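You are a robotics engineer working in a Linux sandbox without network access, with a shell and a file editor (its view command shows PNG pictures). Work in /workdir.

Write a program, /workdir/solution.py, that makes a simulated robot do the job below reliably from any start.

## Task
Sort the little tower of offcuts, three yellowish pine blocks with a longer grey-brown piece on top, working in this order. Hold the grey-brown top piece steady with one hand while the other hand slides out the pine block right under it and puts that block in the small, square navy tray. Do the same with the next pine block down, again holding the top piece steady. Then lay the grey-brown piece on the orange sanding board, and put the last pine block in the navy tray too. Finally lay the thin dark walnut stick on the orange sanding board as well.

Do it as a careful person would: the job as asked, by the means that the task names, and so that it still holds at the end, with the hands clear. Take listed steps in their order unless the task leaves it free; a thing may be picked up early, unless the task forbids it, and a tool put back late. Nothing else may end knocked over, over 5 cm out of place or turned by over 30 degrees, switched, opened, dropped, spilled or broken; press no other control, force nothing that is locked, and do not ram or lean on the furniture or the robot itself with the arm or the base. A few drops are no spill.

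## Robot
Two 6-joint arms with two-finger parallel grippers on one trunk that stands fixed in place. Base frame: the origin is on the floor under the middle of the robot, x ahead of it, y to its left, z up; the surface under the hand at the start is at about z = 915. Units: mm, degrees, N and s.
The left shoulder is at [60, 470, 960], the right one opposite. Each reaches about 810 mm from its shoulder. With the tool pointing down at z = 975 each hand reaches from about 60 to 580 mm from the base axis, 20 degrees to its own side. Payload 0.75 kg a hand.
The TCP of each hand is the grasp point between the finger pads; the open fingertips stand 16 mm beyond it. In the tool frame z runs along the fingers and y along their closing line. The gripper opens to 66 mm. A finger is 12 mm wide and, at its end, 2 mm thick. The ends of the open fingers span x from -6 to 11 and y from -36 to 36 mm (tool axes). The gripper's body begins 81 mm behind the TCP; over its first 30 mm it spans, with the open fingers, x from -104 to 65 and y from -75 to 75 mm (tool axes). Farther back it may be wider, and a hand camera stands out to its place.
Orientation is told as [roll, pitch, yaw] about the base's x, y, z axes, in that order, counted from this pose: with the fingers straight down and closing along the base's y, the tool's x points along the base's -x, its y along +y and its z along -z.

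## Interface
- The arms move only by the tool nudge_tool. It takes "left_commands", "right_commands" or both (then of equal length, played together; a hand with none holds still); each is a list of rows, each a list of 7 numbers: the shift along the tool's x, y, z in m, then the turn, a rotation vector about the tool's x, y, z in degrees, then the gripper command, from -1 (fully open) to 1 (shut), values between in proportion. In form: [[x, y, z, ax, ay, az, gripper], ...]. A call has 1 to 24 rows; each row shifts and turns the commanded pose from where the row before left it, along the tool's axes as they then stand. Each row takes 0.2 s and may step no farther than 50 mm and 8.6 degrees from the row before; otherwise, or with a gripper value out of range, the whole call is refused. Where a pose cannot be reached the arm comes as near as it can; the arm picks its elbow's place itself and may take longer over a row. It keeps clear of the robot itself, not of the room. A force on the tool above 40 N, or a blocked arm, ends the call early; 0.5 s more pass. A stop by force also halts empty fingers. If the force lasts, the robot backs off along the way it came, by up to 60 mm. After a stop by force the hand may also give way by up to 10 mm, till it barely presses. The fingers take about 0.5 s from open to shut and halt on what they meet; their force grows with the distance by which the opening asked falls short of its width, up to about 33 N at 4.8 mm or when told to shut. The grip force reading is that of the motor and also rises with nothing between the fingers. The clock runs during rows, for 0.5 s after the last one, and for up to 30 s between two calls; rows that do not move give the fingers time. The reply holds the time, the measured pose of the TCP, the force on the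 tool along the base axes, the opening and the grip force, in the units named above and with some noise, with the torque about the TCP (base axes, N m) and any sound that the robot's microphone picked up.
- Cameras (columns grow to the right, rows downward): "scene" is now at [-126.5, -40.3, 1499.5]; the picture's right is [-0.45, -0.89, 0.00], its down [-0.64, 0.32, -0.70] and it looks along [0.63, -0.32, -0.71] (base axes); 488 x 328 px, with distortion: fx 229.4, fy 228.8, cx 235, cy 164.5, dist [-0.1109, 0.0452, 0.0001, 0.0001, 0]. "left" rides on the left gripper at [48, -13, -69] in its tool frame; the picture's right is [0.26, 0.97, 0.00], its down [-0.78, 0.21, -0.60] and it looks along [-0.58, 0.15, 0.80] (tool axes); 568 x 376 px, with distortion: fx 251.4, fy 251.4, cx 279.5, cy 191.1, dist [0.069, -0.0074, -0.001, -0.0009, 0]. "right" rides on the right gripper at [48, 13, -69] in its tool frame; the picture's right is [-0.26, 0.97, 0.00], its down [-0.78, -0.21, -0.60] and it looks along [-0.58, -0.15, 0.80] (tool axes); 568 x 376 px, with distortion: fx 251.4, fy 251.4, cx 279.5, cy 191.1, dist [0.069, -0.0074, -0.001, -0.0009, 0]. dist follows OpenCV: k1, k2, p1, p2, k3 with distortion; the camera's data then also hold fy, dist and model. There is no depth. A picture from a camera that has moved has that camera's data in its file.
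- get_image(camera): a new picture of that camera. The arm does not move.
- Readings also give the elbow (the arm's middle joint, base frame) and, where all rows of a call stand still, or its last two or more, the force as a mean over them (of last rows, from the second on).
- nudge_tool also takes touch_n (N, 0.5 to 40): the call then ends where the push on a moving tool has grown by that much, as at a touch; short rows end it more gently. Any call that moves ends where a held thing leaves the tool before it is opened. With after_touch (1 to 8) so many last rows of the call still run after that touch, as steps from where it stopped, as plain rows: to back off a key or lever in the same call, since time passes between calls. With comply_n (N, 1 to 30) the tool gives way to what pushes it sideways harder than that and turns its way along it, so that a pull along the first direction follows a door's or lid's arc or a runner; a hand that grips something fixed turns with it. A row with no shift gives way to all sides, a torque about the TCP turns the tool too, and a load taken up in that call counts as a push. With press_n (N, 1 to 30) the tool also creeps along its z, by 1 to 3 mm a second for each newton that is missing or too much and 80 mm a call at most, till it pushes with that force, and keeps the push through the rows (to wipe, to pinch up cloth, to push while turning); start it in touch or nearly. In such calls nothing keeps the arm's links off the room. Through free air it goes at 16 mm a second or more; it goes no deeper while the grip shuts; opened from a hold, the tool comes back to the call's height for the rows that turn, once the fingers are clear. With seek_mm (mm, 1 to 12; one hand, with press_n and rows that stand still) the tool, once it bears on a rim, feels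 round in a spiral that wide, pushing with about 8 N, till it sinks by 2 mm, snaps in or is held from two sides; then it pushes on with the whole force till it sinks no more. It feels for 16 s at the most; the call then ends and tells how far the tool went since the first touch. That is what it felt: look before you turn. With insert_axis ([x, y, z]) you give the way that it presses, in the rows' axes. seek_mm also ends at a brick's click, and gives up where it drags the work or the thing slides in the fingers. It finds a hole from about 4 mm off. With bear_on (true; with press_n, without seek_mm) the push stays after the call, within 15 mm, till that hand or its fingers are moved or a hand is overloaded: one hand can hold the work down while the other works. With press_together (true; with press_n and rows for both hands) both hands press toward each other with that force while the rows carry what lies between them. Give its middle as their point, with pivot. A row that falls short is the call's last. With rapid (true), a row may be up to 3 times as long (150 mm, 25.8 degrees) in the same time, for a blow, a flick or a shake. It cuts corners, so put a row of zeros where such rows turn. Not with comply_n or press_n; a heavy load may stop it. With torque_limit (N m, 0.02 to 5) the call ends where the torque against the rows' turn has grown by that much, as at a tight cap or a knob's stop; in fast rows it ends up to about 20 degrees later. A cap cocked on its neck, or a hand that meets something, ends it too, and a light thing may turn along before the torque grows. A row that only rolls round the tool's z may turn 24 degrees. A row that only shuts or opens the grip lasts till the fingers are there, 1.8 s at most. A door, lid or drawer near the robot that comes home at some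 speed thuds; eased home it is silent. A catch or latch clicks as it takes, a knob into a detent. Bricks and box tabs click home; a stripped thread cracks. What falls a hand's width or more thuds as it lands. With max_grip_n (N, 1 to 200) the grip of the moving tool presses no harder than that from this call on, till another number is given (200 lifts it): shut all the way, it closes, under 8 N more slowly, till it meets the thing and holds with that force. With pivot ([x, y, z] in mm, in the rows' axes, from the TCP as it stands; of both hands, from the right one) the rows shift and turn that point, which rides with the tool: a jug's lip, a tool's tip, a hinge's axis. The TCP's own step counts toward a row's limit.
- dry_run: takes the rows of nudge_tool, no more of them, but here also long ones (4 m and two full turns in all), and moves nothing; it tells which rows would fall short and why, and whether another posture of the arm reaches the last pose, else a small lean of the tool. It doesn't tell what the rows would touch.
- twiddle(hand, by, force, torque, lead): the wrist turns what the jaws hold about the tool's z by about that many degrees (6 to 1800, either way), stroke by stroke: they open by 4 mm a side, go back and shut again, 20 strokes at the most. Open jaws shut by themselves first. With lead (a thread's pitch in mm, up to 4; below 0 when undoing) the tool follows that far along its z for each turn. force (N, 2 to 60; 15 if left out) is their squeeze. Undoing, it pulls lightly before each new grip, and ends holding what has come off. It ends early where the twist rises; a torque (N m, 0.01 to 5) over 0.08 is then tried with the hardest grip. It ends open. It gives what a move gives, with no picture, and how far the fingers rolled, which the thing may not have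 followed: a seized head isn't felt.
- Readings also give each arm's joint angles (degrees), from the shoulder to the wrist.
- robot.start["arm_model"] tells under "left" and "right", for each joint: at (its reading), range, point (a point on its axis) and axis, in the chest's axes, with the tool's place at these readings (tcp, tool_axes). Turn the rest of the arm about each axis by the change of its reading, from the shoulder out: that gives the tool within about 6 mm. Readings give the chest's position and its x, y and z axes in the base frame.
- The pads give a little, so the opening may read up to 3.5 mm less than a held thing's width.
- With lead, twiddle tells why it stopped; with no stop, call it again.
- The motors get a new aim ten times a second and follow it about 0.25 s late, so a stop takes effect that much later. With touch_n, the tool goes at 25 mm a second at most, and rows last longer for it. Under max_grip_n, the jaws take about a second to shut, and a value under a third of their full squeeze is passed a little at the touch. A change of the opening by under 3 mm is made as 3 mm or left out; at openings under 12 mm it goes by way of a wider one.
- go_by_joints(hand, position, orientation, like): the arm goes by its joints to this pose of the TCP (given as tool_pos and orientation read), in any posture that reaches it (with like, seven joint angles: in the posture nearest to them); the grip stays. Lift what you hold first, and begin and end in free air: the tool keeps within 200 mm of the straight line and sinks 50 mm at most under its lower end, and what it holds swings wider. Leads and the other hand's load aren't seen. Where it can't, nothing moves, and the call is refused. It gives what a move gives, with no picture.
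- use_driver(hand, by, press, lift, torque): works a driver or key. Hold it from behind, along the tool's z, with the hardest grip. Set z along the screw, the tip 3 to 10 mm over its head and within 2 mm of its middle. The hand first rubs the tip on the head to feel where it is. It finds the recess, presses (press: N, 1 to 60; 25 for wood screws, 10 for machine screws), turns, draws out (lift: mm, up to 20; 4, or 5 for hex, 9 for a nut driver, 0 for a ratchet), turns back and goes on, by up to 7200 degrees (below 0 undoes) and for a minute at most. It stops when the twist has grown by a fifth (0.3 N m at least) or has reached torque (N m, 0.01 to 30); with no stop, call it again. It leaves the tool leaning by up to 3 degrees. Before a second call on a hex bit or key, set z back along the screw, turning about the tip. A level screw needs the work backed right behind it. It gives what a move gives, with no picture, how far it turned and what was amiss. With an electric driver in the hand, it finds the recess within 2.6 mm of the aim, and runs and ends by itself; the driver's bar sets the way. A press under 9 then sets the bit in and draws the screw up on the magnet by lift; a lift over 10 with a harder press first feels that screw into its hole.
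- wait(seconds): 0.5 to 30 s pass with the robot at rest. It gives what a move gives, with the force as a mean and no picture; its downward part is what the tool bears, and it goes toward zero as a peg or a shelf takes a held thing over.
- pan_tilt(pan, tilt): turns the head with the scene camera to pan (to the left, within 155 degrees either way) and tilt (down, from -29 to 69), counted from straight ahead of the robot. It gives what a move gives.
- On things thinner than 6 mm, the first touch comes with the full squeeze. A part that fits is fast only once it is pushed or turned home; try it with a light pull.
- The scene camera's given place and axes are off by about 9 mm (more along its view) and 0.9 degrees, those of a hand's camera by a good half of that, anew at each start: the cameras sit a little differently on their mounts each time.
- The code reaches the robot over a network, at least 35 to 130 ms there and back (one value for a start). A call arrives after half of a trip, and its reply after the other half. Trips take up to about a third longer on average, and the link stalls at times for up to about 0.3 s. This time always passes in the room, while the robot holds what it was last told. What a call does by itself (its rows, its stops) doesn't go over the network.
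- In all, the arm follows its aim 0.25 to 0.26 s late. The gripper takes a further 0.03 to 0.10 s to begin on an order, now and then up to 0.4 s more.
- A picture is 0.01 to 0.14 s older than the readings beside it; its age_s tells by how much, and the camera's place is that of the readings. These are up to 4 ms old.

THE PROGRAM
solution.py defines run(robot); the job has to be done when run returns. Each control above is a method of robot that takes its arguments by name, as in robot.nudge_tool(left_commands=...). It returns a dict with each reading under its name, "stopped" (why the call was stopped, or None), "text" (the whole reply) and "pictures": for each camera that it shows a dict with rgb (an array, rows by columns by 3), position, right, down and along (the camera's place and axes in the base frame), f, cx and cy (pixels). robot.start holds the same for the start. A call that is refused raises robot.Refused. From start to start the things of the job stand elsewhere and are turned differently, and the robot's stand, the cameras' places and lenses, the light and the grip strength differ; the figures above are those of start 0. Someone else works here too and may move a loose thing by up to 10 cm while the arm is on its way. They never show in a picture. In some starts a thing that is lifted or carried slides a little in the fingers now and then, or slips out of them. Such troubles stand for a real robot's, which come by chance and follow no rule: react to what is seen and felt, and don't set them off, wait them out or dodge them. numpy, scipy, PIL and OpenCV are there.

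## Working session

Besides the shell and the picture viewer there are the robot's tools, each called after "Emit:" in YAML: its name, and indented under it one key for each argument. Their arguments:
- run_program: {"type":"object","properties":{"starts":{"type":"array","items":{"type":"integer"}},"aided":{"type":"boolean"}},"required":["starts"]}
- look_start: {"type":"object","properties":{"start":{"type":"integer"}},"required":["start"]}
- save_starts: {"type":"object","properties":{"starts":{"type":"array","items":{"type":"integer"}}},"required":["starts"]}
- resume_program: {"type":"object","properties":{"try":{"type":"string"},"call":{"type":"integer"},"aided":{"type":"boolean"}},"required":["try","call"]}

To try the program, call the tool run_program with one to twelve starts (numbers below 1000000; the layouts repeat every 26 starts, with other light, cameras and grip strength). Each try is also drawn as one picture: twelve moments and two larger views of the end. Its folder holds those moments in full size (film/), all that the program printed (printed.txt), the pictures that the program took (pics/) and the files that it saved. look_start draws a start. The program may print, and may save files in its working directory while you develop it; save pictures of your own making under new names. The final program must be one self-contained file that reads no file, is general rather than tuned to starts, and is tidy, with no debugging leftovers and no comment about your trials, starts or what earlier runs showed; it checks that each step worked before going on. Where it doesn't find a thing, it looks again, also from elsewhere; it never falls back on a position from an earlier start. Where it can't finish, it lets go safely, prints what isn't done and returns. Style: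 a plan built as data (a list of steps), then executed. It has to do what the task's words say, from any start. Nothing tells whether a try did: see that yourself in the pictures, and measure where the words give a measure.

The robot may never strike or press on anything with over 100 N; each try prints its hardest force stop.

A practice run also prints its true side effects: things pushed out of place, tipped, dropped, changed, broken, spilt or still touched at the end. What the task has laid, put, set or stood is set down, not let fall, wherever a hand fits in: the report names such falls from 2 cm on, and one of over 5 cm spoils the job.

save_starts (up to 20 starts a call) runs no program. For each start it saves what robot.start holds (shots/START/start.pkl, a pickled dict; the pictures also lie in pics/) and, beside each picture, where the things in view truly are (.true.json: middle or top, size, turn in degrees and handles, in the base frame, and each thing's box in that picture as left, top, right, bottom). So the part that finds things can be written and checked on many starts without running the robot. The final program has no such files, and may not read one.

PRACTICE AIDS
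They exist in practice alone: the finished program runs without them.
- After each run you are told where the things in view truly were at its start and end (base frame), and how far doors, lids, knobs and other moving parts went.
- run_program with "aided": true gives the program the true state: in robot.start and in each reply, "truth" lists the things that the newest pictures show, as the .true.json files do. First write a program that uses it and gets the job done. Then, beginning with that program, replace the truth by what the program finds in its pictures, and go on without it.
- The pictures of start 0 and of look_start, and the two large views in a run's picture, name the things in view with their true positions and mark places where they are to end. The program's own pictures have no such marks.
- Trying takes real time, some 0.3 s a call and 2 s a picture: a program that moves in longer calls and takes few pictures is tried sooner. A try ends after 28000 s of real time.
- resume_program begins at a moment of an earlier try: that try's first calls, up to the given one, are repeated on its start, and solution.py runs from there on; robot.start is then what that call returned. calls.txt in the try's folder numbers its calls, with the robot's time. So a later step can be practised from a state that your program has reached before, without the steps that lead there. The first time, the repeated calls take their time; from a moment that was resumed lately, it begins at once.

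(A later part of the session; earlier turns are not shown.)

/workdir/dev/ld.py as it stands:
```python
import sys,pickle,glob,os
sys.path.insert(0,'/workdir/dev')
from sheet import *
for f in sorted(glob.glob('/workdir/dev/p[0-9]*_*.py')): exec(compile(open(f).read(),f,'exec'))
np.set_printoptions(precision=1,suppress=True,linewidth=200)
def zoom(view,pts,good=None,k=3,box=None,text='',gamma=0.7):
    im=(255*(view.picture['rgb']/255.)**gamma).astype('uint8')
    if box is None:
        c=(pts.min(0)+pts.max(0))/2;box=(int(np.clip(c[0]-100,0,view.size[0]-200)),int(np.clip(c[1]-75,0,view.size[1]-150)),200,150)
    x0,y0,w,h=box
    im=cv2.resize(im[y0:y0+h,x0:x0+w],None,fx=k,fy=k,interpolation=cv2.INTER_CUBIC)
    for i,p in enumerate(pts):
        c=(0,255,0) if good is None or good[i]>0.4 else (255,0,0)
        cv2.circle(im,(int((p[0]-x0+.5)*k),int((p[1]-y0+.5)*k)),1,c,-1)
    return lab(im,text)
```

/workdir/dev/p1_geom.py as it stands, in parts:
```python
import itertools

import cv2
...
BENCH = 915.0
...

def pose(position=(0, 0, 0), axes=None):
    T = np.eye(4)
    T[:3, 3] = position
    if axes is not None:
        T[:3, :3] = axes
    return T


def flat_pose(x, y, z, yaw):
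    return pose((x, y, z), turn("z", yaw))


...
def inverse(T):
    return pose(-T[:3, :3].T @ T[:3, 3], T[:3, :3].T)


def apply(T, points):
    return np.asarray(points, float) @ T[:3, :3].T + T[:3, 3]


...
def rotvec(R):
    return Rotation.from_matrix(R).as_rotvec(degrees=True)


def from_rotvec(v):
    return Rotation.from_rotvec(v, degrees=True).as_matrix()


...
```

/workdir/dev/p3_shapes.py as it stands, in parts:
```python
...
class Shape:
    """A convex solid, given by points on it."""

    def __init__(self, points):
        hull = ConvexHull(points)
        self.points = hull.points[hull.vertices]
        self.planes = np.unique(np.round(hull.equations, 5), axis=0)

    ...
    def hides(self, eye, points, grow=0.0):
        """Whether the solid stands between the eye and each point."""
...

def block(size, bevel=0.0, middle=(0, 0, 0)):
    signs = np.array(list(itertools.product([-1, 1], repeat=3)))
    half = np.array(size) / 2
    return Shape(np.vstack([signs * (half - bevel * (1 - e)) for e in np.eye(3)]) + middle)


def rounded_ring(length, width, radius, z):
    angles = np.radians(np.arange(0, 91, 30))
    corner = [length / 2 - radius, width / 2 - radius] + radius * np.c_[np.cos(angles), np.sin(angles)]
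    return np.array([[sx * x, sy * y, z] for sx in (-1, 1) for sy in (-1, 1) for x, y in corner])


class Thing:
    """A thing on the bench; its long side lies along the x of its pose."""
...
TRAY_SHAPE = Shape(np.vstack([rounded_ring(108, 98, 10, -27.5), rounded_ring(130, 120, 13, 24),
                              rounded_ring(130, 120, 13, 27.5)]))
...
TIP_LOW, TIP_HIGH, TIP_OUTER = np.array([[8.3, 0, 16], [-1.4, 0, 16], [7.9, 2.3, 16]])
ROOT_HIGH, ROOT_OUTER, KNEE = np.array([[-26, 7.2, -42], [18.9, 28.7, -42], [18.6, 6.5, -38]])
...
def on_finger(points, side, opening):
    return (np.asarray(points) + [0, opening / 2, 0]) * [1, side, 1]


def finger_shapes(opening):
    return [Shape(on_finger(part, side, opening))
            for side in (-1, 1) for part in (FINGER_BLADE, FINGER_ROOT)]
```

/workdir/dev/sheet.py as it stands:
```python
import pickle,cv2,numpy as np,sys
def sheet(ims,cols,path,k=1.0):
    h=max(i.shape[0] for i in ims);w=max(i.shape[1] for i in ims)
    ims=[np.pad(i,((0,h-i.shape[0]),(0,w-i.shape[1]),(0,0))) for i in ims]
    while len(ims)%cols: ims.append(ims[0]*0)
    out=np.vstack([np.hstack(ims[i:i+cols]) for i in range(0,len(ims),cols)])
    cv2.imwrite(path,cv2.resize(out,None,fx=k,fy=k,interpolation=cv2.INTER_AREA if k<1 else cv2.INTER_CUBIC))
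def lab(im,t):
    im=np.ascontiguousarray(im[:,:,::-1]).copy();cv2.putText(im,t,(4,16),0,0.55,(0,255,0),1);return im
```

View /workdir/v/a.png

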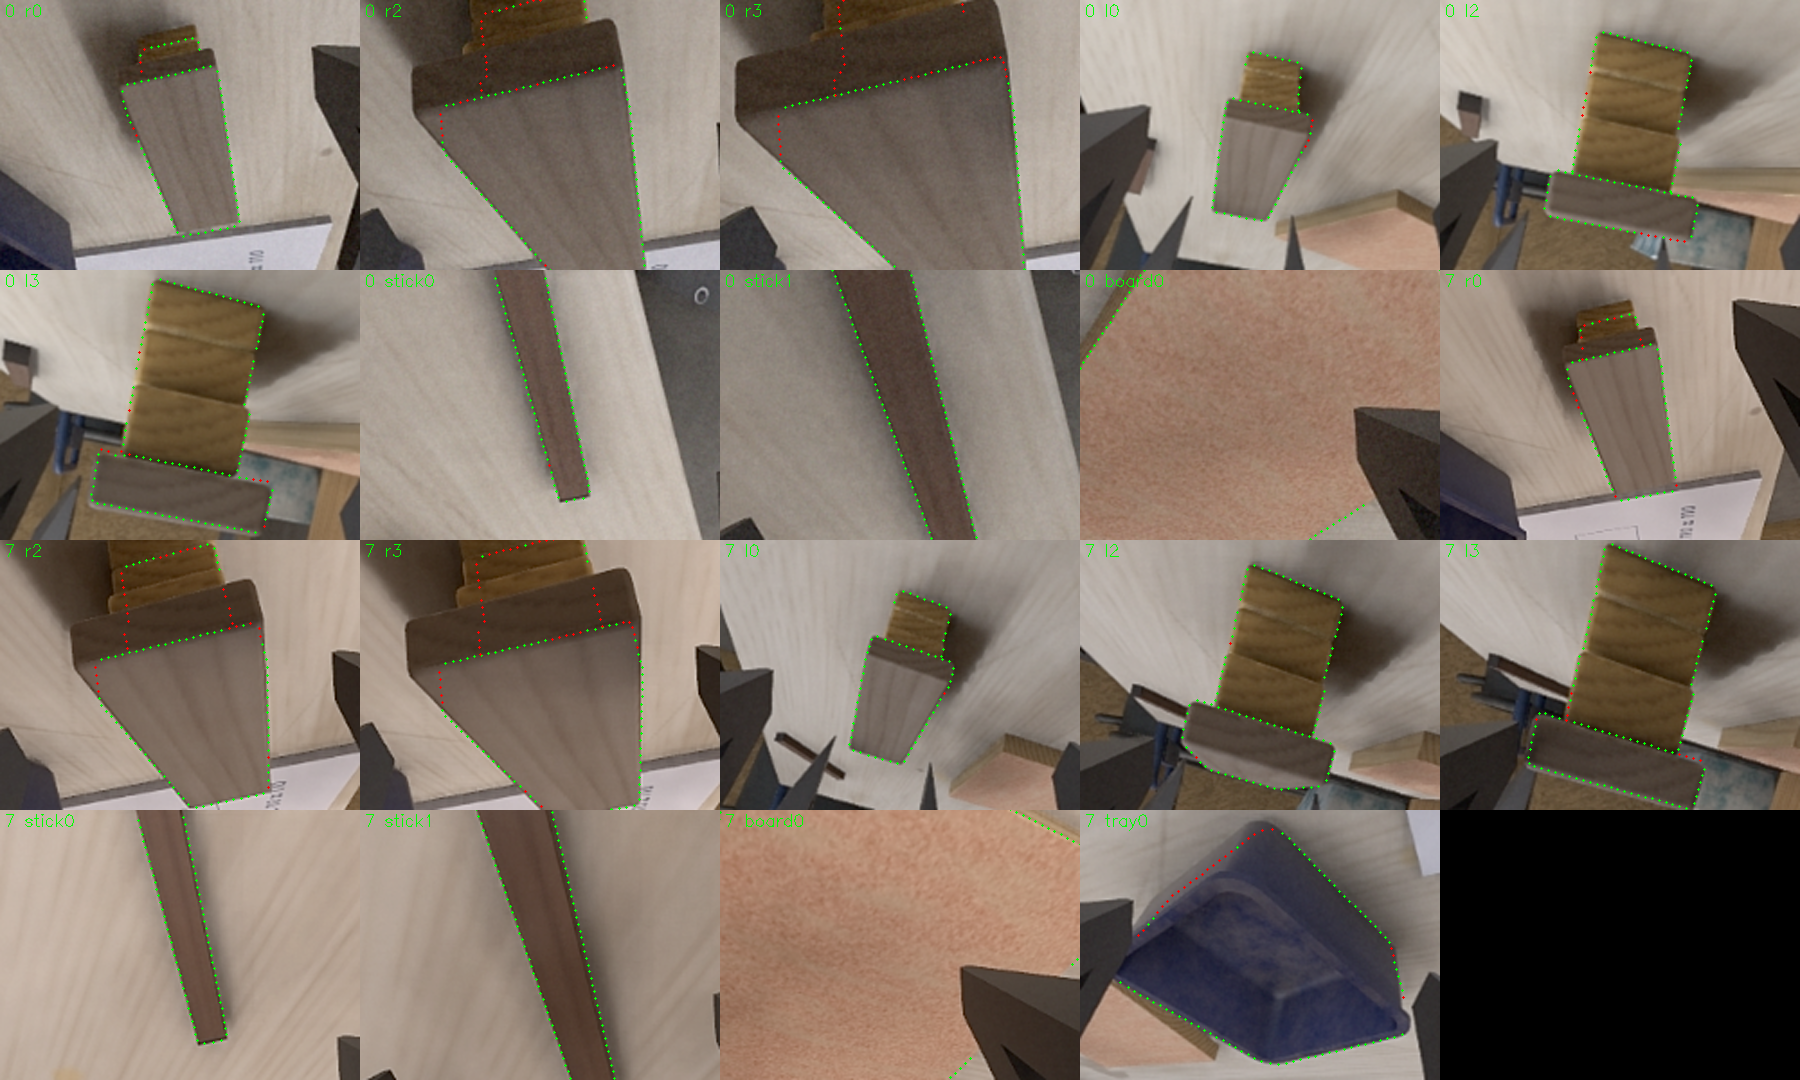

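```bash
cd /workdir; cat > dev/p4_view.py <<'E'

# -------------------------------------------------------------------- vision

# Colours as logarithms against the bench's: brightness, red over green and green over blue,
# the last two less the warmth that all shade has. Each is given as its middle and its spread.
COLOURS = {
    "pine": ((-0.8, 0.13, 0.58), (0.75, 0.13, 0.21)),
    "grey": ((-1.1, 0.03, 0.0), (0.50, 0.08, 0.10)),
    "orange": ((-0.3, 0.19, 0.13), (0.35, 0.065, 0.09)),
    "walnut": ((-1.3, 0.13, 0.03), (0.42, 0.08, 0.11)),
    "navy": ((-1.6, -0.2, -0.55), (0.55, 0.16, 0.25)),
}
SHADE_WARMTH = np.array([0, 0.07, 0.07])


def moved(points, change, pivot):
    """The points under each of several changes (a turn about the pivot, then a shift)."""
    R = from_rotvec(change[:, 3:])
    return (points - pivot) @ R.transpose(0, 2, 1) + pivot + change[:, None, :3]


def as_pose(change, pivot):
    R = from_rotvec(change[3:])
    return pose(pivot + change[:3] - R @ pivot, R)


def camera_pose(picture):
    axes = np.column_stack([picture["right"], picture["down"], picture["along"]])
    return pose(picture["position"], Rotation.from_matrix(axes).as_matrix())


def sample(image, pixels):
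    at = np.float32(pixels.reshape(-1, pixels.shape[-2], 2))
    values = cv2.remap(image, at, None, cv2.INTER_LINEAR, borderMode=cv2.BORDER_REPLICATE)
    return values.reshape(pixels.shape[:-1] + image.shape[2:])


class View:
    """A picture, the place it was taken from, and the solids that ride in front of the lens."""

    def __init__(self, picture, eye, blockers=()):
        self.eye, self.blockers = eye, list(blockers)
        self.focal = np.array([picture["f"], picture.get("fy", picture["f"])])
        self.centre = np.array([picture["cx"], picture["cy"]])
        self.dist = np.array(picture.get("dist", np.zeros(5)), float)
        self.rgb = cv2.GaussianBlur(picture["rgb"].astype(np.float32), (0, 0), 0.7)
        self.size = np.array(self.rgb.shape[1::-1])
        root = np.sqrt(self.rgb + 4)
        self.shade = root @ np.float32([[0.4, 1.0, 0.5], [0.45, -1.0, 0.5], [0.15, 0.0, -1.0]])
        self.likeness = {}

    def displaced(self, by):
        other = copy.copy(self)
        other.eye, other.blockers = by @ self.eye, [(s, by @ T) for s, T in self.blockers]
        return other

    def balance(self, near):
        """Takes the bench round `near` as the measure for all colours."""
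        grid = np.mgrid[-250:251:10, -250:251:10].reshape(2, -1).T + near[:2]
        points = np.c_[grid, np.full(len(grid), BENCH)]
        pixels = self.pixels(points[self.shows(points)])
        colours = sample(self.rgb, pixels[None])[0] if len(pixels) > 30 else self.rgb.reshape(-1, 3)
        colours = colours[colours.sum(axis=1) >= np.percentile(colours.sum(axis=1), 55)]
        hue = np.log(colours[:, 0] + 3) - np.log(colours[:, 2] + 3)
        bench = np.median(colours[np.abs(hue - np.percentile(hue, 55, method="nearest")) < 0.05], axis=0)
        red, green, blue = np.moveaxis(np.log((self.rgb + 3) / (bench + 3)), -1, 0)
        tone = np.stack([green, red - green, green - blue], axis=-1) + green[..., None] * SHADE_WARMTH
        for name, (middle, spread) in COLOURS.items():
            unlike = (((tone - middle) / spread) ** 2).sum(axis=-1)
            self.likeness[name] = np.float32(1 / (1 + (unlike / 3.5) ** 2))
        return self

    def pixels(self, points):
        local = (points - self.eye[:3, 3]) @ self.eye[:3, :3]
        flat = np.clip(local[..., :2] / np.maximum(local[..., 2:], 1e-3), -1.8, 1.8)
        x, y = flat[..., 0], flat[..., 1]
        k1, k2, p1, p2, k3 = self.dist
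        r2 = x * x + y * y
        radial = 1 + r2 * (k1 + r2 * (k2 + r2 * k3))
        bent = np.stack([x * radial + 2 * p1 * x * y + p2 * (r2 + 2 * x * x),
                         y * radial + p1 * (r2 + 2 * y * y) + 2 * p2 * x * y], axis=-1)
        return bent * self.focal + self.centre

    def hidden(self, points, solids, grow):
        out = np.zeros(len(points), bool)
        for shape, T in solids:
            back = inverse(T)
            out |= shape.hides(apply(back, self.eye[:3, 3]), apply(back, points), grow)
        return out

    def shows(self, points):
        pixels = self.pixels(points)
        inside = np.all((pixels > 3) & (pixels < self.size - 4), axis=-1)
        return inside & ~self.hidden(points, self.blockers, 1.2)

    def along(self, start, end, spacing):
        """Points on a line in space, evenly spread in the picture, and its normals there."""
        depth = (np.array([start, end]) - self.eye[:3, 3]) @ self.eye[:3, 2]
        length = np.linalg.norm(np.diff(self.pixels(np.array([start, end])), axis=0))
        count = int(min(length, 500) / spacing + 0.3)
        t = (np.arange(count) + 0.5) / max(count, 1)
        t = t * depth[0] / (t * depth[0] + (1 - t) * depth[1])
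        points = start + t[:, None] * (end - start)
        step = self.pixels(points + 0.002 * (end - start)) - self.pixels(points)
        return points, step[:, ::-1] * [1, -1] / (np.linalg.norm(step, axis=1, keepdims=True) + 1e-9)

    def lines(self, shape, T):
        """The lines of a solid's outline, and the creases round its top that face the camera."""
        corners = apply(T, shape.points)
        local = apply(inverse(self.eye), corners)
        if local[:, 2].min() < 4:
            return [], []
        order = cv2.convexHull(np.float32(1000 * local[:, :2] / local[:, 2:]), returnPoints=False)[:, 0]
        outline = [(corners[a], corners[b]) for a, b in zip(order, np.roll(order, -1))]
        eye = apply(inverse(T), self.eye[:3, 3])
        creases = [apply(T, ends) for ends, faces in shape.creases
                   if (faces @ (eye - ends[0])).min() > 0.12 * np.linalg.norm(eye - ends[0])]
        return outline, creases

    def edges(self, pixels, normals, span):
        """How far along each normal the nearest strong edge lies, and how strong it is."""
        t = np.arange(-span - 1.5, span + 1.6, 0.5)
        line = pixels[:, None] + t[:, None] * normals[:, None]
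        across = normals[:, None, ::-1] * [1, -1]
        profile = sum(sample(self.shade, line + k * across) for k in (-1.2, 0, 1.2)) / 3
        strength = np.linalg.norm(profile[:, 4:] - profile[:, :-4], axis=-1)
        t = t[2:-2]
        peak = (strength[:, 1:-1] >= strength[:, :-2]) & (strength[:, 1:-1] >= strength[:, 2:])
        merit = np.tanh(strength[:, 1:-1] / 1.5) * peak * np.exp(-0.5 * (t[1:-1] / span) ** 2)
        best = merit.argmax(axis=1) + 1
        before, at, after = (strength[np.arange(len(best)), best + k] for k in (-1, 0, 1))
        offset = t[best] + 0.25 * np.clip((after - before) / (2 * at - before - after + 1e-6), -1, 1)
        return offset, at * (merit.max(axis=1) > 0)


class Sketch:
    """Points on the edges that some things would show in a view, if they lay at given poses."""

    def __init__(self, view, poses, others, spacing):
        self.view = view
        solids = {thing: (thing.shape, thing.pose) for thing in others if thing.pose is not None}
        solids.update({thing: (thing.shape, T) for thing, T in poses.items()})
        rows = [np.zeros((0, 8))]
        for owner, (thing, T) in enumerate(poses.items()):
            rest = [solid for other, solid in solids.items() if other is not thing]
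            alike = [solid for other, solid in solids.items()
                     if other is not thing and other.colour == thing.colour]
            for crease, lines in enumerate(view.lines(thing.shape, T)):
                if lines:
                    points, normals = map(np.vstack, zip(*[view.along(*line, spacing) for line in lines]))
                    rays = points - view.eye[:3, 3]
                    seen = view.shows(points) & ~view.hidden(points, rest, 0.0)
                    seen &= bool(crease) | ~view.hidden(points + 2 * rays, alike, 0.6)
                    breadth = thing.size.min() * view.focal[0] / np.linalg.norm(rays, axis=1)
                    rows.append(np.c_[points, normals, breadth, [[owner, crease]] * np.ones((len(rays), 1))][seen])
        rows = np.vstack(rows)
        self.things = list(poses)
        self.points, self.normals, self.breadth = rows[:, :3], rows[:, 3:5], rows[:, 5]
        self.owner, self.crease = rows[:, 6].astype(int), rows[:, 7] > 0

    def colours(self, pixels):
        """How much the picture looks like each point's own thing at these pixels."""
        out = np.zeros(pixels.shape[:-1])
        for owner in np.unique(self.owner):
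            mine = self.owner == owner
            out[..., mine] = sample(self.view.likeness[self.things[owner].colour], pixels[..., mine, :])
        return out

    def merit(self, pixels, blur):
        """How well each set of pixels for the points matches the picture, to within `blur`."""
        step = self.normals * np.clip(0.45 * self.breadth, 1.3, blur)[:, None]
        contrast = sample(self.view.shade, pixels + step) - sample(self.view.shade, pixels - step)
        edge = np.tanh(np.linalg.norm(contrast, axis=-1) / 2.5)
        inner, outer = self.colours(pixels - step), self.colours(pixels + step)
        return np.where(self.crease, 0.3 * edge * (inner + outer), inner * (0.4 + edge) - 0.4 * outer).mean(axis=-1)


def snap(view, project, normals, change, spread, spans):
    """Refines `change` until the points that `project` gives lie on edges.

    Returns it, with a figure from 0 to 1 for each point: how well it sits on an edge.
    """
    free = np.flatnonzero(spread)
    steps = np.vstack([np.zeros(len(change)), 0.05 * np.eye(len(change))[free]])
    for span in spans:
        pixels = project(change + steps)
        offset, strength = view.edges(pixels[0], normals, span)
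        J = ((pixels[1:] - pixels[0]) * normals).sum(axis=-1).T / 0.05
        trust = np.clip(strength - 0.25, 0, 1.0)
        step = np.zeros(len(free))
        for scale in (span / 2, span / 3, span / 4):
            weight = 0.5 * trust / (1 + ((offset - J @ step) / scale) ** 2) / max(1, span / 2) ** 2
            step = np.linalg.solve(J.T @ (weight[:, None] * J) + np.diag(spread[free] ** -2.0),
                                   J.T @ (weight * offset) - change[free] / spread[free] ** 2)
        change = change.copy()
        change[free] += step
    return change, np.clip(strength / 0.5 - 0.4, 0, 1) * np.exp(-0.5 * ((offset - J @ step) / 1.1) ** 2)


class Fit:
    """Matches things to a picture, by moving the camera and the things within given spreads.

    A spread is three shifts and three turns. The camera turns about `pivot`. Each group is a
    list of things that move as one, with their spread along the first one's own axes.
    """

    def __init__(self, view, pivot, camera_spread, groups, others):
        self.view, self.pivot, self.groups, self.others = view, pivot, groups, others
        self.frames = [things[0].pose for things, _ in groups]
        self.start = {thing: thing.pose for things, _ in groups for thing in things}
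        self.spread = np.concatenate([camera_spread] + [spread for _, spread in groups]).astype(float)
        self.change = np.zeros(len(self.spread))
        self.quality, self.shown = dict.fromkeys(self.start, 0.0), dict.fromkeys(self.start, 0)
        self.overall = 0.0

    @property
    def camera_move(self):
        return inverse(as_pose(self.change[:6], self.pivot))

    @property
    def poses(self):
        out = dict(self.start)
        for (things, _), frame, change in zip(self.groups, self.frames, self.change[6:].reshape(-1, 6)):
            move = frame @ as_pose(change, np.zeros(3)) @ inverse(frame)
            out.update({thing: move @ out[thing] for thing in things})
        return out

    def sketch(self, spacing):
        """The sketch as things stand, and a function that gives its pixels for other changes."""
        poses = self.poses
        sketch = Sketch(self.view.displaced(self.camera_move), poses, self.others, spacing)
        unmoved = sketch.points.copy()
        for owner, thing in enumerate(poses):
            mine = sketch.owner == owner
            unmoved[mine] = apply(self.start[thing] @ inverse(poses[thing]), unmoved[mine])

        def project(changes):
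            points = np.repeat(unmoved[None], len(changes), axis=0)
            for k, ((things, spread), frame) in enumerate(zip(self.groups, self.frames)):
                mine = np.isin(sketch.owner, [sketch.things.index(thing) for thing in things])
                if np.any(spread) and mine.any():
                    local = apply(inverse(frame), points[:, mine])
                    points[:, mine] = apply(frame, moved(local, changes[:, 6 * k + 6:6 * k + 12], 0))
            return self.view.pixels(moved(points, changes[:, :6], self.pivot))

        return sketch, project

    def run(self, blurs, seed=0):
        """Narrows a cloud of guesses, one round for each blur, and then snaps to the edges."""
        random, free = np.random.default_rng(seed), self.spread > 0
        cloud = np.eye(free.sum())
        for blur in blurs:
            sketch, project = self.sketch(7)
            if len(sketch.points) < 8:
                return self
            units = self.change[free] / self.spread[free] + \
                random.standard_normal((1200, free.sum())) @ np.linalg.cholesky(cloud).T
            guesses = np.zeros((len(units), len(free)))
            guesses[:, free] = units * self.spread[free]
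            merit = sketch.merit(project(guesses), blur) - 0.004 * (units ** 2).sum(axis=1)
            best = np.argsort(-merit)[:40]
            self.change = guesses[best].mean(axis=0)
            cloud = 1.3 * np.atleast_2d(np.cov(units[best].T)) + 0.05 ** 2 * np.eye(free.sum())
        for spans in ((5, 3), (2, 2)):
            sketch, project = self.sketch(3.5)
            if len(sketch.points) < 8:
                return self
            self.change, sits = snap(self.view, project, sketch.normals, self.change, self.spread, spans)
        inward = sketch.normals * np.clip(0.45 * sketch.breadth, 1.3, 3.5)[:, None]
        sits *= np.clip(2.5 * sketch.colours(project(self.change[None]) - inward)[0], 0, 1)
        for owner, thing in enumerate(sketch.things):
            mine = sits[sketch.owner == owner]
            self.shown[thing], self.quality[thing] = len(mine), mine.sum() / max(len(mine), 1)
        self.overall = sits.mean()
        return self
E
python - <<'E'
s=open('/workdir/dev/p1_geom.py').read()
s=s.replace("import itertools\n","import copy\nimport itertools\n");open('/workdir/dev/p1_geom.py','w').write(s)
s=open('/workdir/dev/p3_shapes.py').read()
s=s.replace('''    def __init__(self, points):
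        hull = ConvexHull(points)
''','''    def __init__(self, points, creases=()):
        hull = ConvexHull(points)
        self.creases = creases
''')
s=s.replace('''def block(size, bevel=0.0, middle=(0, 0, 0)):
    signs = np.array(list(itertools.product([-1, 1], repeat=3)))
    half = np.array(size) / 2
    return Shape(np.vstack([signs * (half - bevel * (1 - e)) for e in np.eye(3)]) + middle)
''','''def block(size, bevel):
    """A box with eased edges; each crease is its two ends and the normals of its two faces."""
    signs = np.array(list(itertools.product([-1, 1], repeat=3)))
    half, (x, y, z) = np.array(size) / 2, np.eye(3)
    creases = [(np.array([side + run + z, side - run + z]) * (half - bevel / 2), np.array([side, z]))
               for side, run in ((x, y), (-x, y), (y, x), (-y, x))]
    return Shape(np.vstack([signs * (half - bevel * (1 - e)) for e in np.eye(3)]), creases)
''')
open('/workdir/dev/p3_shapes.py','w').write(s)
s=open('/workdir/dev/ld.py').read()
s=s.replace("im=(255*(view.picture['rgb']/255.)**gamma)","im=(255*(view.rgb/255.)**gamma)")
s+='''
def things_of(truth):
    out=[]
    for t in truth:
        c={'grey offcut':'grey','pine offcut':'pine','orange sanding board':'orange','short walnut trim':'walnut','small navy tray':'navy'}.get(t['name'])
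        if c and 'size' in t:
            th=Thing(t['name'],c,t['size'] if c!='navy' else (130,120,55),shape=TRAY_SHAPE if c=='navy' else None); p=np.array(t.get('centre',t.get('top')),float); p[2]=np.mean(t.get('foot_top_z',(915,970))); th.pose=flat_pose(*p,t['yaw']); out.append(th)
    return out
def overlay(f,k=1.8,text='',box=None):
    sk,pr=f.sketch(3.5)
    if len(sk.points)<1: return zoom(f.view,np.array([[284,188]]),k=k,text=text+' none',box=box)
    px=pr(f.change[None])[0];off,st=f.view.edges(px,sk.normals,2)
    return zoom(f.view,px,(np.abs(off)<1.3)&(st>.4),k=k,text=text+' %.2f'%f.overall,box=box)
'''
open('/workdir/dev/ld.py','w').write(s)
E
cat > dev/p5_hand.py <<'E'

# --------------------------------------------------------------------- hands

LEFT_MOUNT = pose([47.8, -12.8, -69.2], Rotation.from_matrix(
    [[0.256, -0.7757, -0.5769], [0.9667, 0.2056, 0.1525], [0, -0.5967, 0.8025]]).as_matrix())
MOUNTS = {"left": LEFT_MOUNT, "right": np.diag([1, -1, 1, 1.0]) @ LEFT_MOUNT @ np.diag([-1, 1, 1, 1.0])}


def find_mount(picture, side, opening):
    """Where a hand's camera really sits, from its own fingertips; and how well they were seen."""
    nominal = MOUNTS[side]
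    view, points, normals = View(picture, nominal), [], []
    for finger in (-1, 1):
        for start, end, share in ((TIP_LOW, TIP_HIGH, 1), (TIP_HIGH, ROOT_HIGH, 0.45),
                                  (TIP_OUTER, ROOT_OUTER, 0.45)):
            line, normal = view.along(*on_finger([start, start + (end - start) * share], finger, opening), 3)
            outward = view.pixels(line) - view.pixels(on_finger([4, 4, 0], finger, opening))
            points.append(line[1:-1])
            normals.append((normal * np.sign((outward * normal).sum(axis=1, keepdims=True)))[1:-1])
    points, normals = np.vstack(points), np.vstack(normals)

    def project(changes):
        return view.pixels(moved(points, changes, nominal[:3, 3]))

    shifts = np.mgrid[-15:15.1:1.25, -15:15.1:1.25, -12:12.1:4].reshape(3, -1).T
    guesses = np.c_[shifts, 0 * shifts]
    pixels, light = project(guesses), view.shade[..., 0].copy()
    contrast = sample(light, pixels + 2.5 * normals) - sample(light, pixels - 2.5 * normals)
    best = guesses[np.tanh(contrast / 3).mean(axis=1).argmax()]
    change, sits = snap(view, project, normals, best, np.array([5, 5, 5, 0.4, 0.4, 0.4]), (5, 3, 2, 2))
    return inverse(as_pose(change, nominal[:3, 3])) @ nominal, sits.mean()
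E
cat > /tmp/d.py <<'E'
exec(open('/workdir/dev/ld.py').read())
import time
ims=[];FITS=[]
for s in(0,2,7,13):
    D=pickle.load(open(f'runs/006_start{s}/data.pkl','rb'));M={}
    for side in('left','right'):
        M[side]=max([find_mount(x['pic'],side,x['width']) for x in D if x['name'] in('board0','tray0') and x['cam']==side],key=lambda x:x[1])[0]
    for x in D:
        if x['cam']=='scene':continue
        th=things_of(D[0]['truth']);n=x['name']
        tg=[t for t in th if t.colour in({'st':['walnut'],'bo':['orange'],'tr':['navy']}.get(n[:2],['grey','pine']))]
        if not tg: continue
        H=x['read'];t0=time.time()
        v=View(x['pic'],H@M[x['cam']],[(b,H) for b in finger_shapes(x['width'])]).balance(tg[0].place)
        f=Fit(v,H[:3,3],[7,7,7,4,4,4],[(tg,[0]*6)],th).run((12,9,6,4,3,2.5));G=f.camera_move@H
        FITS.append((s,n,f,th))
        if n[0] in'lr' and s in(0,7) or n[0]=='r':print(s,'%-6s'%n,G[:3,3]-H[:3,3],rotvec(G[:3,:3]@H[:3,:3].T),'q %.2f'%f.overall,'%.1fs'%(time.time()-t0))
        if n in('r0','r2','l3'): ims.append(overlay(f,1.5,f'{s} {n}'))
print([(s,n,round(float(f.overall),2)) for s,n,f,_ in FITS if n[0] not in 'r'])
sheet(ims,6,'v/a.png')
E
python /tmp/d.py
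```

```text
0 r0     [-0.3 -8.5  4.9] [-0.5 -0.5  2.5] q 0.67 0.4s
0 r1     [ 0.6 -1.2  3.8] [ 0.9 -0.9  1.8] q 0.85 0.4s
0 r2     [  1.1 -14.2   2.2] [ 3.  -0.5  2.2] q 0.58 0.5s
0 r3     [  1.  -12.4   2.2] [ 2.6 -0.7  2. ] q 0.45 0.5s
0 l0     [2.4 4.3 3.9] [ 0.3 -0.3 -2.3] q 0.86 0.3s
0 l1     [2.6 3.7 2.4] [ 0.3 -1.1 -1.7] q 0.85 0.4s
0 l2     [3.7 1.8 1.5] [ 0.4 -1.3 -1.6] q 0.85 0.3s
0 l3     [ 2.5  5.1 -0.1] [-2.3 -1.8 -0. ] q 0.88 0.4s
2 r0     [1.4 2.  3. ] [-2.9 -1.3  1.7] q 0.84 0.4s
2 r1     [-0.2 -0.7 -1.6] [-1.5 -1.9  1.2] q 0.86 0.4s
2 r2     [-0.5 -0.5 -2.1] [-1.2 -2.   1.2] q 0.82 0.4s
2 r3     [-0.4 -0.2 -2.7] [-1.2 -2.1  1.3] q 0.77 0.5s
7 r0     [ 1.7 -3.   5.2] [-1.7  2.2  2.2] q 0.80 0.2s
7 r1     [ 2.2 -5.4  3.8] [0.3 1.8 2.2] q 0.87 0.2s
7 r2     [  1.4 -15.5  -3.1] [3.7 1.  1.8] q 0.50 0.3s
7 r3     [ 2.2 -5.8  2.6] [0.6 1.5 2.2] q 0.74 0.3s
7 l0     [ 2.9  3.3 11. ] [-3.6  2.6  2.8] q 0.90 0.2s
7 l1     [ 7.1  4.2 12.6] [-2.8  2.8  3.6] q 0.82 0.2s
7 l2     [10.5  8.3 11.6] [-4.2  2.7  2.9] q 0.75 0.2s
7 l3     [10.9  9.7 11.7] [-4.4  2.5  3.9] q 0.76 0.2s
13 r0     [1.8 0.1 3.6] [-3.  -0.9  1.8] q 0.84 0.2s
13 r1     [-0.5 -1.3 -0.7] [-1.5 -1.   1.9] q 0.85 0.2s
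13 r2     [ -1.1 -14.   -2.5] [ 0.6 -1.8  2.2] q 0.59 0.3s
13 r3     [-1.4 -0.6 -1.7] [-1.  -1.4  1.9] q 0.78 0.3s
[(0, 'l0', 0.86), (0, 'l1', 0.85), (0, 'l2', 0.85), (0, 'l3', 0.88), (0, 'stick0', 0.98), (0, 'stick1', 0.99), (0, 'board0', 0.7), (2, 'l0', 0.86), (2, 'l1', 0.82), (2, 'l2', 0.89), (2, 'l3', 0.88), (2, 'stick0', 0.88), (2, 'stick1', 0.84), (2, 'board0', 0.97), (2, 'tray0', 0.81), (7, 'l0', 0.9), (7, 'l1', 0.82), (7, 'l2', 0.75), (7, 'l3', 0.76), (7, 'stick0', 1.0), (7, 'stick1', 1.0), (7, 'board0', 0.96), (7, 'tray0', 0.72), (13, 'l0', 0.86), (13, 'l1', 0.84), (13, 'l2', 0.86), (13, 'l3', 0.81), (13, 'stick0', 0.82), (13, 'stick1', 0.84), (13, 'board0', 0.99), (13, 'tray0', 0.69)]
```

```bash
cd /workdir; python - <<'E'
s=open('/workdir/dev/p4_view.py').read()
a=s.index('class Sketch:');b=s.index('def snap(')
s=s[:a]+'''class Sketch:
    """Points on the edges that some things would show in a view, if they lay at given poses."""

    def __init__(self, view, poses, others, spacing):
        self.view, self.things = view, list(poses)
        placed = {**{thing: thing.pose for thing in others if thing.pose is not None}, **poses}
        parts = [self.trace(thing, placed, crease, lines, spacing) for thing in poses
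                 for crease, lines in enumerate(view.lines(thing.shape, poses[thing]))]
        self.points, self.normals, self.breadth, self.owner, self.inner, self.outer = \\
            map(np.concatenate, zip(*parts))

    def trace(self, thing, placed, crease, lines, spacing):
        """The visible points of some lines, with the colours expected to either side."""
        view, eye = self.view, self.view.eye[:3, 3]
        nothing = (np.zeros((0, 3)), np.zeros((0, 2)))
        points, normals = map(np.vstack, zip(nothing, *[view.along(*line, spacing) for line in lines]))
        seen = view.shows(points)
        inner = np.full(len(points), thing.colour, object)
        outer = inner.copy() if crease else np.full(len(points), "", object)
        for other in sorted(placed, key=lambda other: placed[other][2, 3]):
            if other is not thing:
                solid = [(other.shape, placed[other])]
                seen &= ~view.hidden(points, solid, 0.0)
                if not crease:
                    outer[view.hidden(3 * points - 2 * eye, solid, 0.6)] = other.colour
        seen &= bool(crease) | (inner != outer)
        breadth = thing.size.min() * view.focal[0] / np.linalg.norm(points - eye, axis=1)
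        owner = np.full(len(points), self.things.index(thing))
        return [part[seen] for part in (points, normals, breadth, owner, inner, outer)]

    def likeness(self, colours, pixels):
        out = np.zeros(pixels.shape[:-1])
        for colour in set(colours) - {""}:
            out[..., colours == colour] = sample(self.view.likeness[colour], pixels[..., colours == colour, :])
        return out

    def step(self, blur):
        return self.normals * np.clip(0.45 * self.breadth, 1.3, blur)[:, None]

    def merit(self, pixels, blur):
        """How well each set of pixels for the points matches the picture, to within `blur`."""
        inside, outside = pixels - self.step(blur), pixels + self.step(blur)
        contrast = sample(self.view.shade, outside) - sample(self.view.shade, inside)
        edge = np.tanh(np.linalg.norm(contrast, axis=-1) / 2.5)
        own = self.likeness(self.inner, inside)
        known = np.sqrt(own * self.likeness(self.outer, outside)) * np.where(self.inner == self.outer, edge, 1.4)
        return np.where(self.outer == "", own * (0.4 + edge) - 0.4 * self.likeness(self.inner, outside),
                        known).mean(axis=-1)


'''+s[b:]
s=s.replace('''        inward = sketch.normals * np.clip(0.45 * sketch.breadth, 1.3, 3.5)[:, None]
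        sits *= np.clip(2.5 * sketch.colours(project(self.change[None]) - inward)[0], 0, 1)
''','''        inside = project(self.change[None]) - sketch.step(3.5)
        sits *= np.clip(2.5 * sketch.likeness(sketch.inner, inside)[0], 0, 1)
''')
open('/workdir/dev/p4_view.py','w').write(s)
E
python /tmp/d.py
```

```text
0 r0     [0.3 0.2 5.4] [-0.3 -0.2  2.5] q 0.85 0.4s
0 r1     [ 0.6 -1.2  3.8] [ 0.9 -0.9  1.8] q 0.85 0.4s
0 r2     [ 0.5 -1.   3. ] [ 1.3 -1.   1.7] q 0.79 0.5s
0 r3     [ 0.7 -0.8  2.6] [ 1.2 -1.1  1.7] q 0.76 0.5s
0 l0     [2.4 4.3 4. ] [ 0.3 -0.3 -2.3] q 0.86 0.2s
0 l1     [2.6 3.7 2.4] [ 0.3 -1.1 -1.7] q 0.85 0.2s
0 l2     [3.7 1.8 1.5] [ 0.4 -1.3 -1.5] q 0.85 0.2s
0 l3     [ 2.5  5.1 -0.1] [-2.3 -1.8 -0. ] q 0.88 0.2s
2 r0     [1.4 2.  3. ] [-2.9 -1.3  1.7] q 0.84 0.2s
2 r1     [-0.2 -0.7 -1.6] [-1.5 -1.8  1.2] q 0.86 0.3s
2 r2     [-0.5 -0.5 -2.2] [-1.2 -2.   1.2] q 0.82 0.4s
2 r3     [-0.4 -0.2 -2.7] [-1.2 -2.1  1.3] q 0.77 0.5s
7 r0     [ 1.7 -3.1  5.4] [-1.8  2.2  2.2] q 0.81 0.4s
7 r1     [ 2.2 -5.4  3.8] [0.3 1.8 2.2] q 0.87 0.4s
7 r2     [ 2.4 -5.7  2.8] [0.4 1.6 2.1] q 0.78 0.3s
7 r3     [ 2.2 -5.8  2.6] [0.6 1.5 2.2] q 0.74 0.3s
7 l0     [ 2.9  3.4 11.1] [-3.6  2.6  2.8] q 0.90 0.2s
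7 l1     [ 7.1  4.1 12.6] [-2.8  2.9  3.6] q 0.82 0.3s
7 l2     [10.5  8.3 11.6] [-4.2  2.7  2.9] q 0.75 0.3s
7 l3     [10.8  9.7 11.6] [-4.4  2.5  4. ] q 0.76 0.3s
13 r0     [ 1.8 -2.3  2.6] [-1.7 -1.   1.8] q 0.86 0.2s
13 r1     [-0.5 -1.3 -0.7] [-1.5 -1.   1.9] q 0.85 0.3s
13 r2     [-1.  -1.2 -1.4] [-1.2 -1.3  2. ] q 0.81 0.3s
13 r3     [-1.4 -0.6 -1.7] [-1.  -1.4  1.9] q 0.78 0.3s
[(0, 'l0', 0.86), (0, 'l1', 0.85), (0, 'l2', 0.85), (0, 'l3', 0.88), (0, 'stick0', 0.98), (0, 'stick1', 0.99), (0, 'board0', 0.7), (2, 'l0', 0.87), (2, 'l1', 0.82), (2, 'l2', 0.89), (2, 'l3', 0.89), (2, 'stick0', 0.88), (2, 'stick1', 0.84), (2, 'board0', 0.97), (2, 'tray0', 0.81), (7, 'l0', 0.9), (7, 'l1', 0.82), (7, 'l2', 0.75), (7, 'l3', 0.76), (7, 'stick0', 1.0), (7, 'stick1', 1.0), (7, 'board0', 0.96), (7, 'tray0', 0.72), (13, 'l0', 0.86), (13, 'l1', 0.84), (13, 'l2', 0.86), (13, 'l3', 0.81), (13, 'stick0', 0.82), (13, 'stick1', 0.84), (13, 'board0', 0.99), (13, 'tray0', 0.68)]
```

View /workdir/v/a.png

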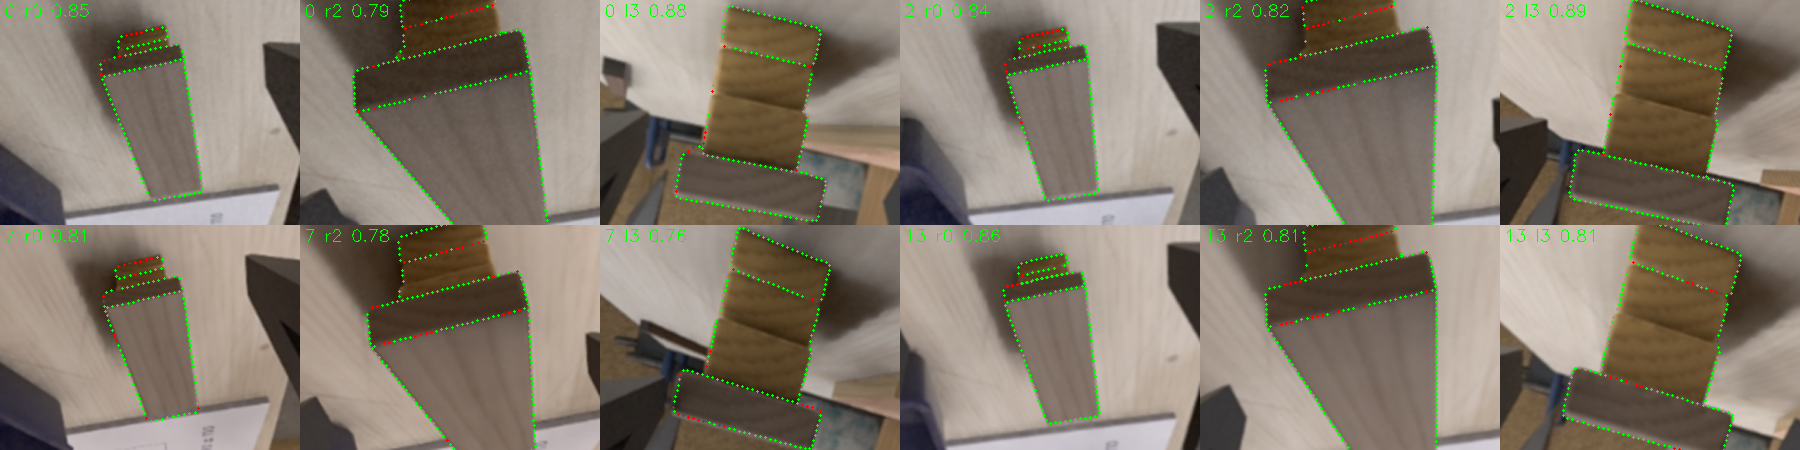

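```bash
cd /workdir; sed -i 's/seen &= ~view.hidden(points, solid, 0.0)/seen \&= ~view.hidden(points, solid, 0.8 * crease)/' dev/p4_view.py; cat > /tmp/e.py <<'E'
src=open('/tmp/d.py').read().replace('print(','(lambda *a:0)(')
exec(src)
ims=[]
for s,n,f,th in FITS:
    tr=[t for t in th if t.colour=='navy']
    if not tr or (s,n) not in((2,'tray0'),(7,'tray0'),(13,'tray0'),(2,'l0'),(7,'l0'),(13,'l0')): continue
    v=f.view.displaced(f.camera_move);px=v.pixels(apply(tr[0].pose,TRAY_SHAPE.points))
    c=np.clip((px.min(0)+px.max(0))/2-[120,100],0,v.size-[240,200]).astype(int)
    ims.append(zoom(v,px,k=2.5,box=(*c,240,200),gamma=.5,text=f'{s} {n}'))
sheet(ims,3,'v/a.png')
E
python /tmp/e.py
```

```text
(no output)
```

View /workdir/v/a.png

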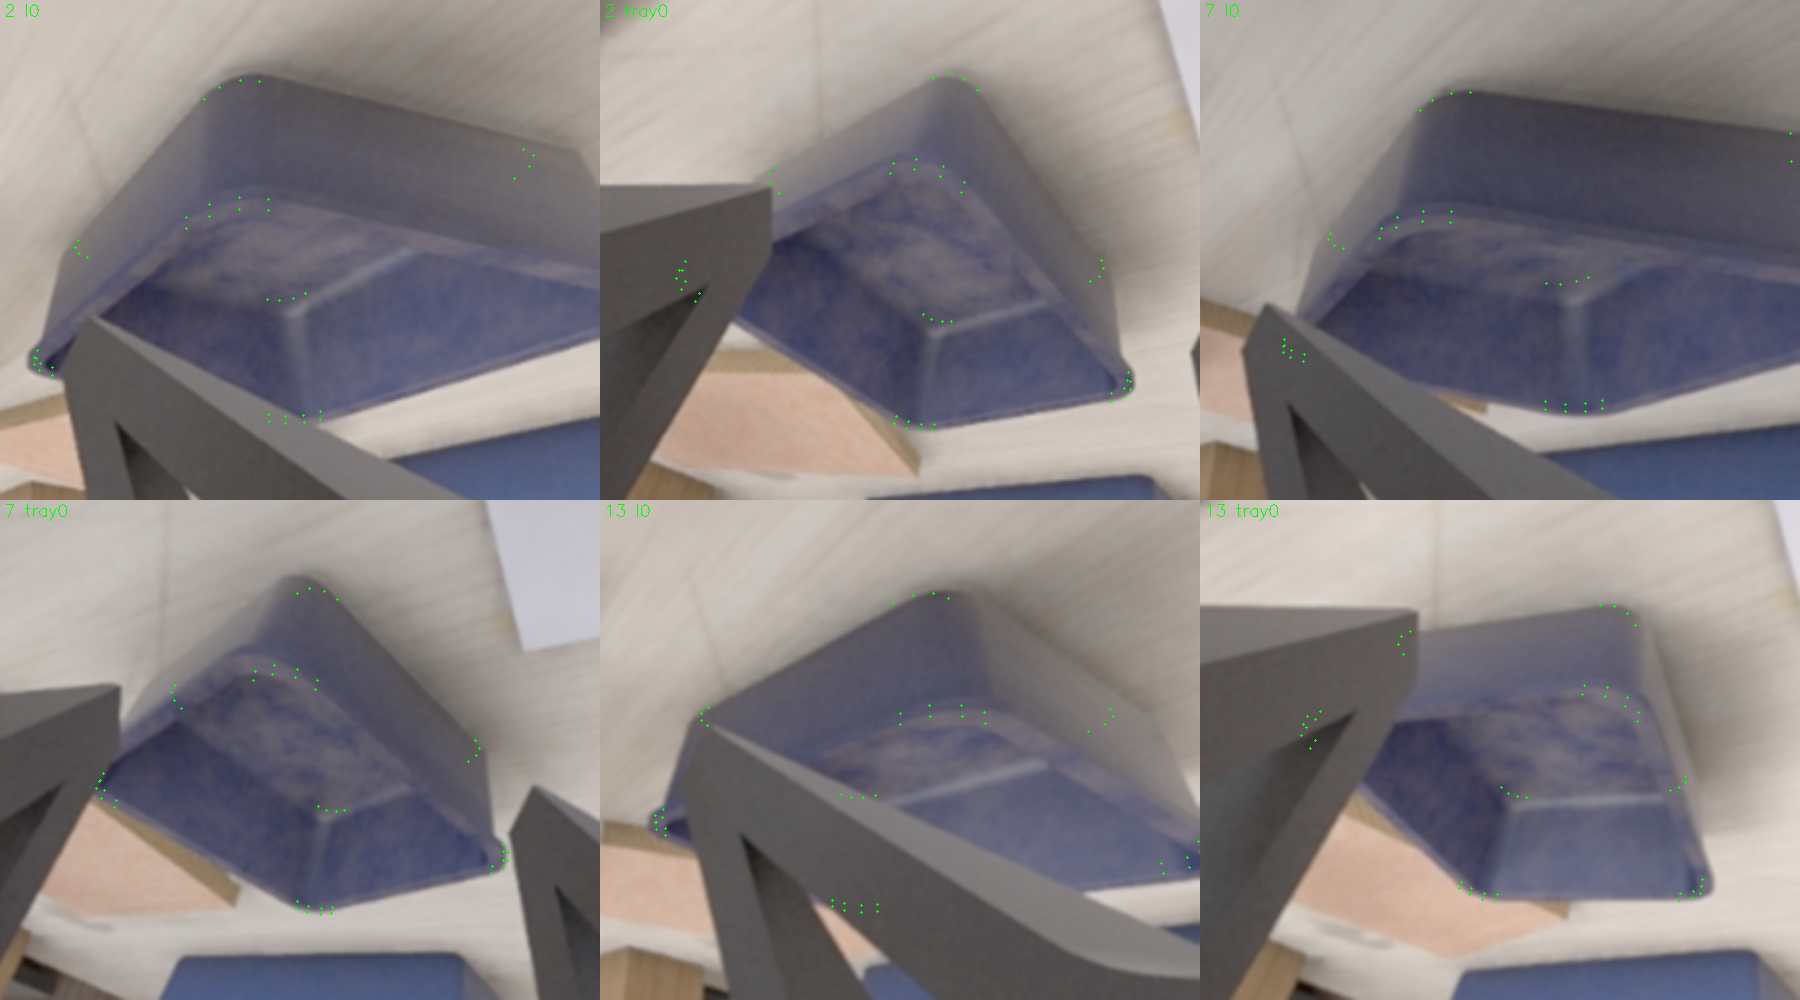

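```bash
cd /workdir; cat > /tmp/e.py <<'E'
src=open('/tmp/d.py').read().replace('print(','(lambda *a:0)(')
exec(src)
use=[(s,n,f,th) for s,n,f,th in FITS if s in(2,7,13) and n in('tray0','l0','r0','r1','l1')]
def shape(p): return Shape(np.vstack([rounded_ring(p[0],p[1],p[2],-27.5),rounded_ring(p[3],p[4],p[5],p[6]-3-27.5),rounded_ring(p[3],p[4],p[5],p[6]-27.5)]))
def ev(p,show=False):
    tot=0;ims=[]
    for s,n,f,th in use:
        tr=[t for t in th if t.colour=='navy'][0];tr.shape=shape(p)
        tw=[t for t in th if t.colour in('pine','grey')]
        g=Fit(f.view.displaced(f.camera_move),f.pivot,[3,3,3,1.5,1.5,1.5] if n!='tray0' else [6,6,6,3,3,3],[([tr],[.5,.5,0,0,0,.4])]+([(tw,[0]*6)] if n!='tray0' else []),th)
        for sp in((7,5,3),(2,2)):
            sk,pr=g.sketch(3.5);g.change,sits=snap(g.view,pr,sk.normals,g.change,g.spread,sp)
        tot+=sits[sk.owner==0].mean()+(sits[sk.owner>0].mean() if n!='tray0' else 0)
        if show and n in('tray0','l0','r1'):
            px=pr(g.change[None])[0][sk.owner==0];c=np.clip((px.min(0)+px.max(0))/2-[120,100],0,g.view.size-[240,200]).astype(int)
            ims.append(zoom(g.view,px,sits[sk.owner==0],k=1.6,box=(*c,240,200),gamma=.5,text=f'{s} {n}'))
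    if show: sheet(ims,5,'v/a.png')
    return tot/len(use)
p=np.array([114,104,10,130,120,13,55.]);best=ev(p)
for st in(3,1.5,1):
    for j in range(7):
        for sg in(1,-1):
            while True:
                q=p.copy();q[j]+=sg*st;v=ev(q)
                if v>best: p,best=q,v
                else: break
    print(p,best)
ev(p,True)
E
time python /tmp/e.py
```

```text
[111. 104.   1. 133. 120.  13.  55.] 1.5547588402087937
[111.  102.5   1.  133.  120.   13.   55. ] 1.5690916116879072
[111.  102.5   1.  133.  121.   13.   55. ] 1.5706301445261872
real	0m43.407s
user	0m43.039s
sys	0m0.800s
```

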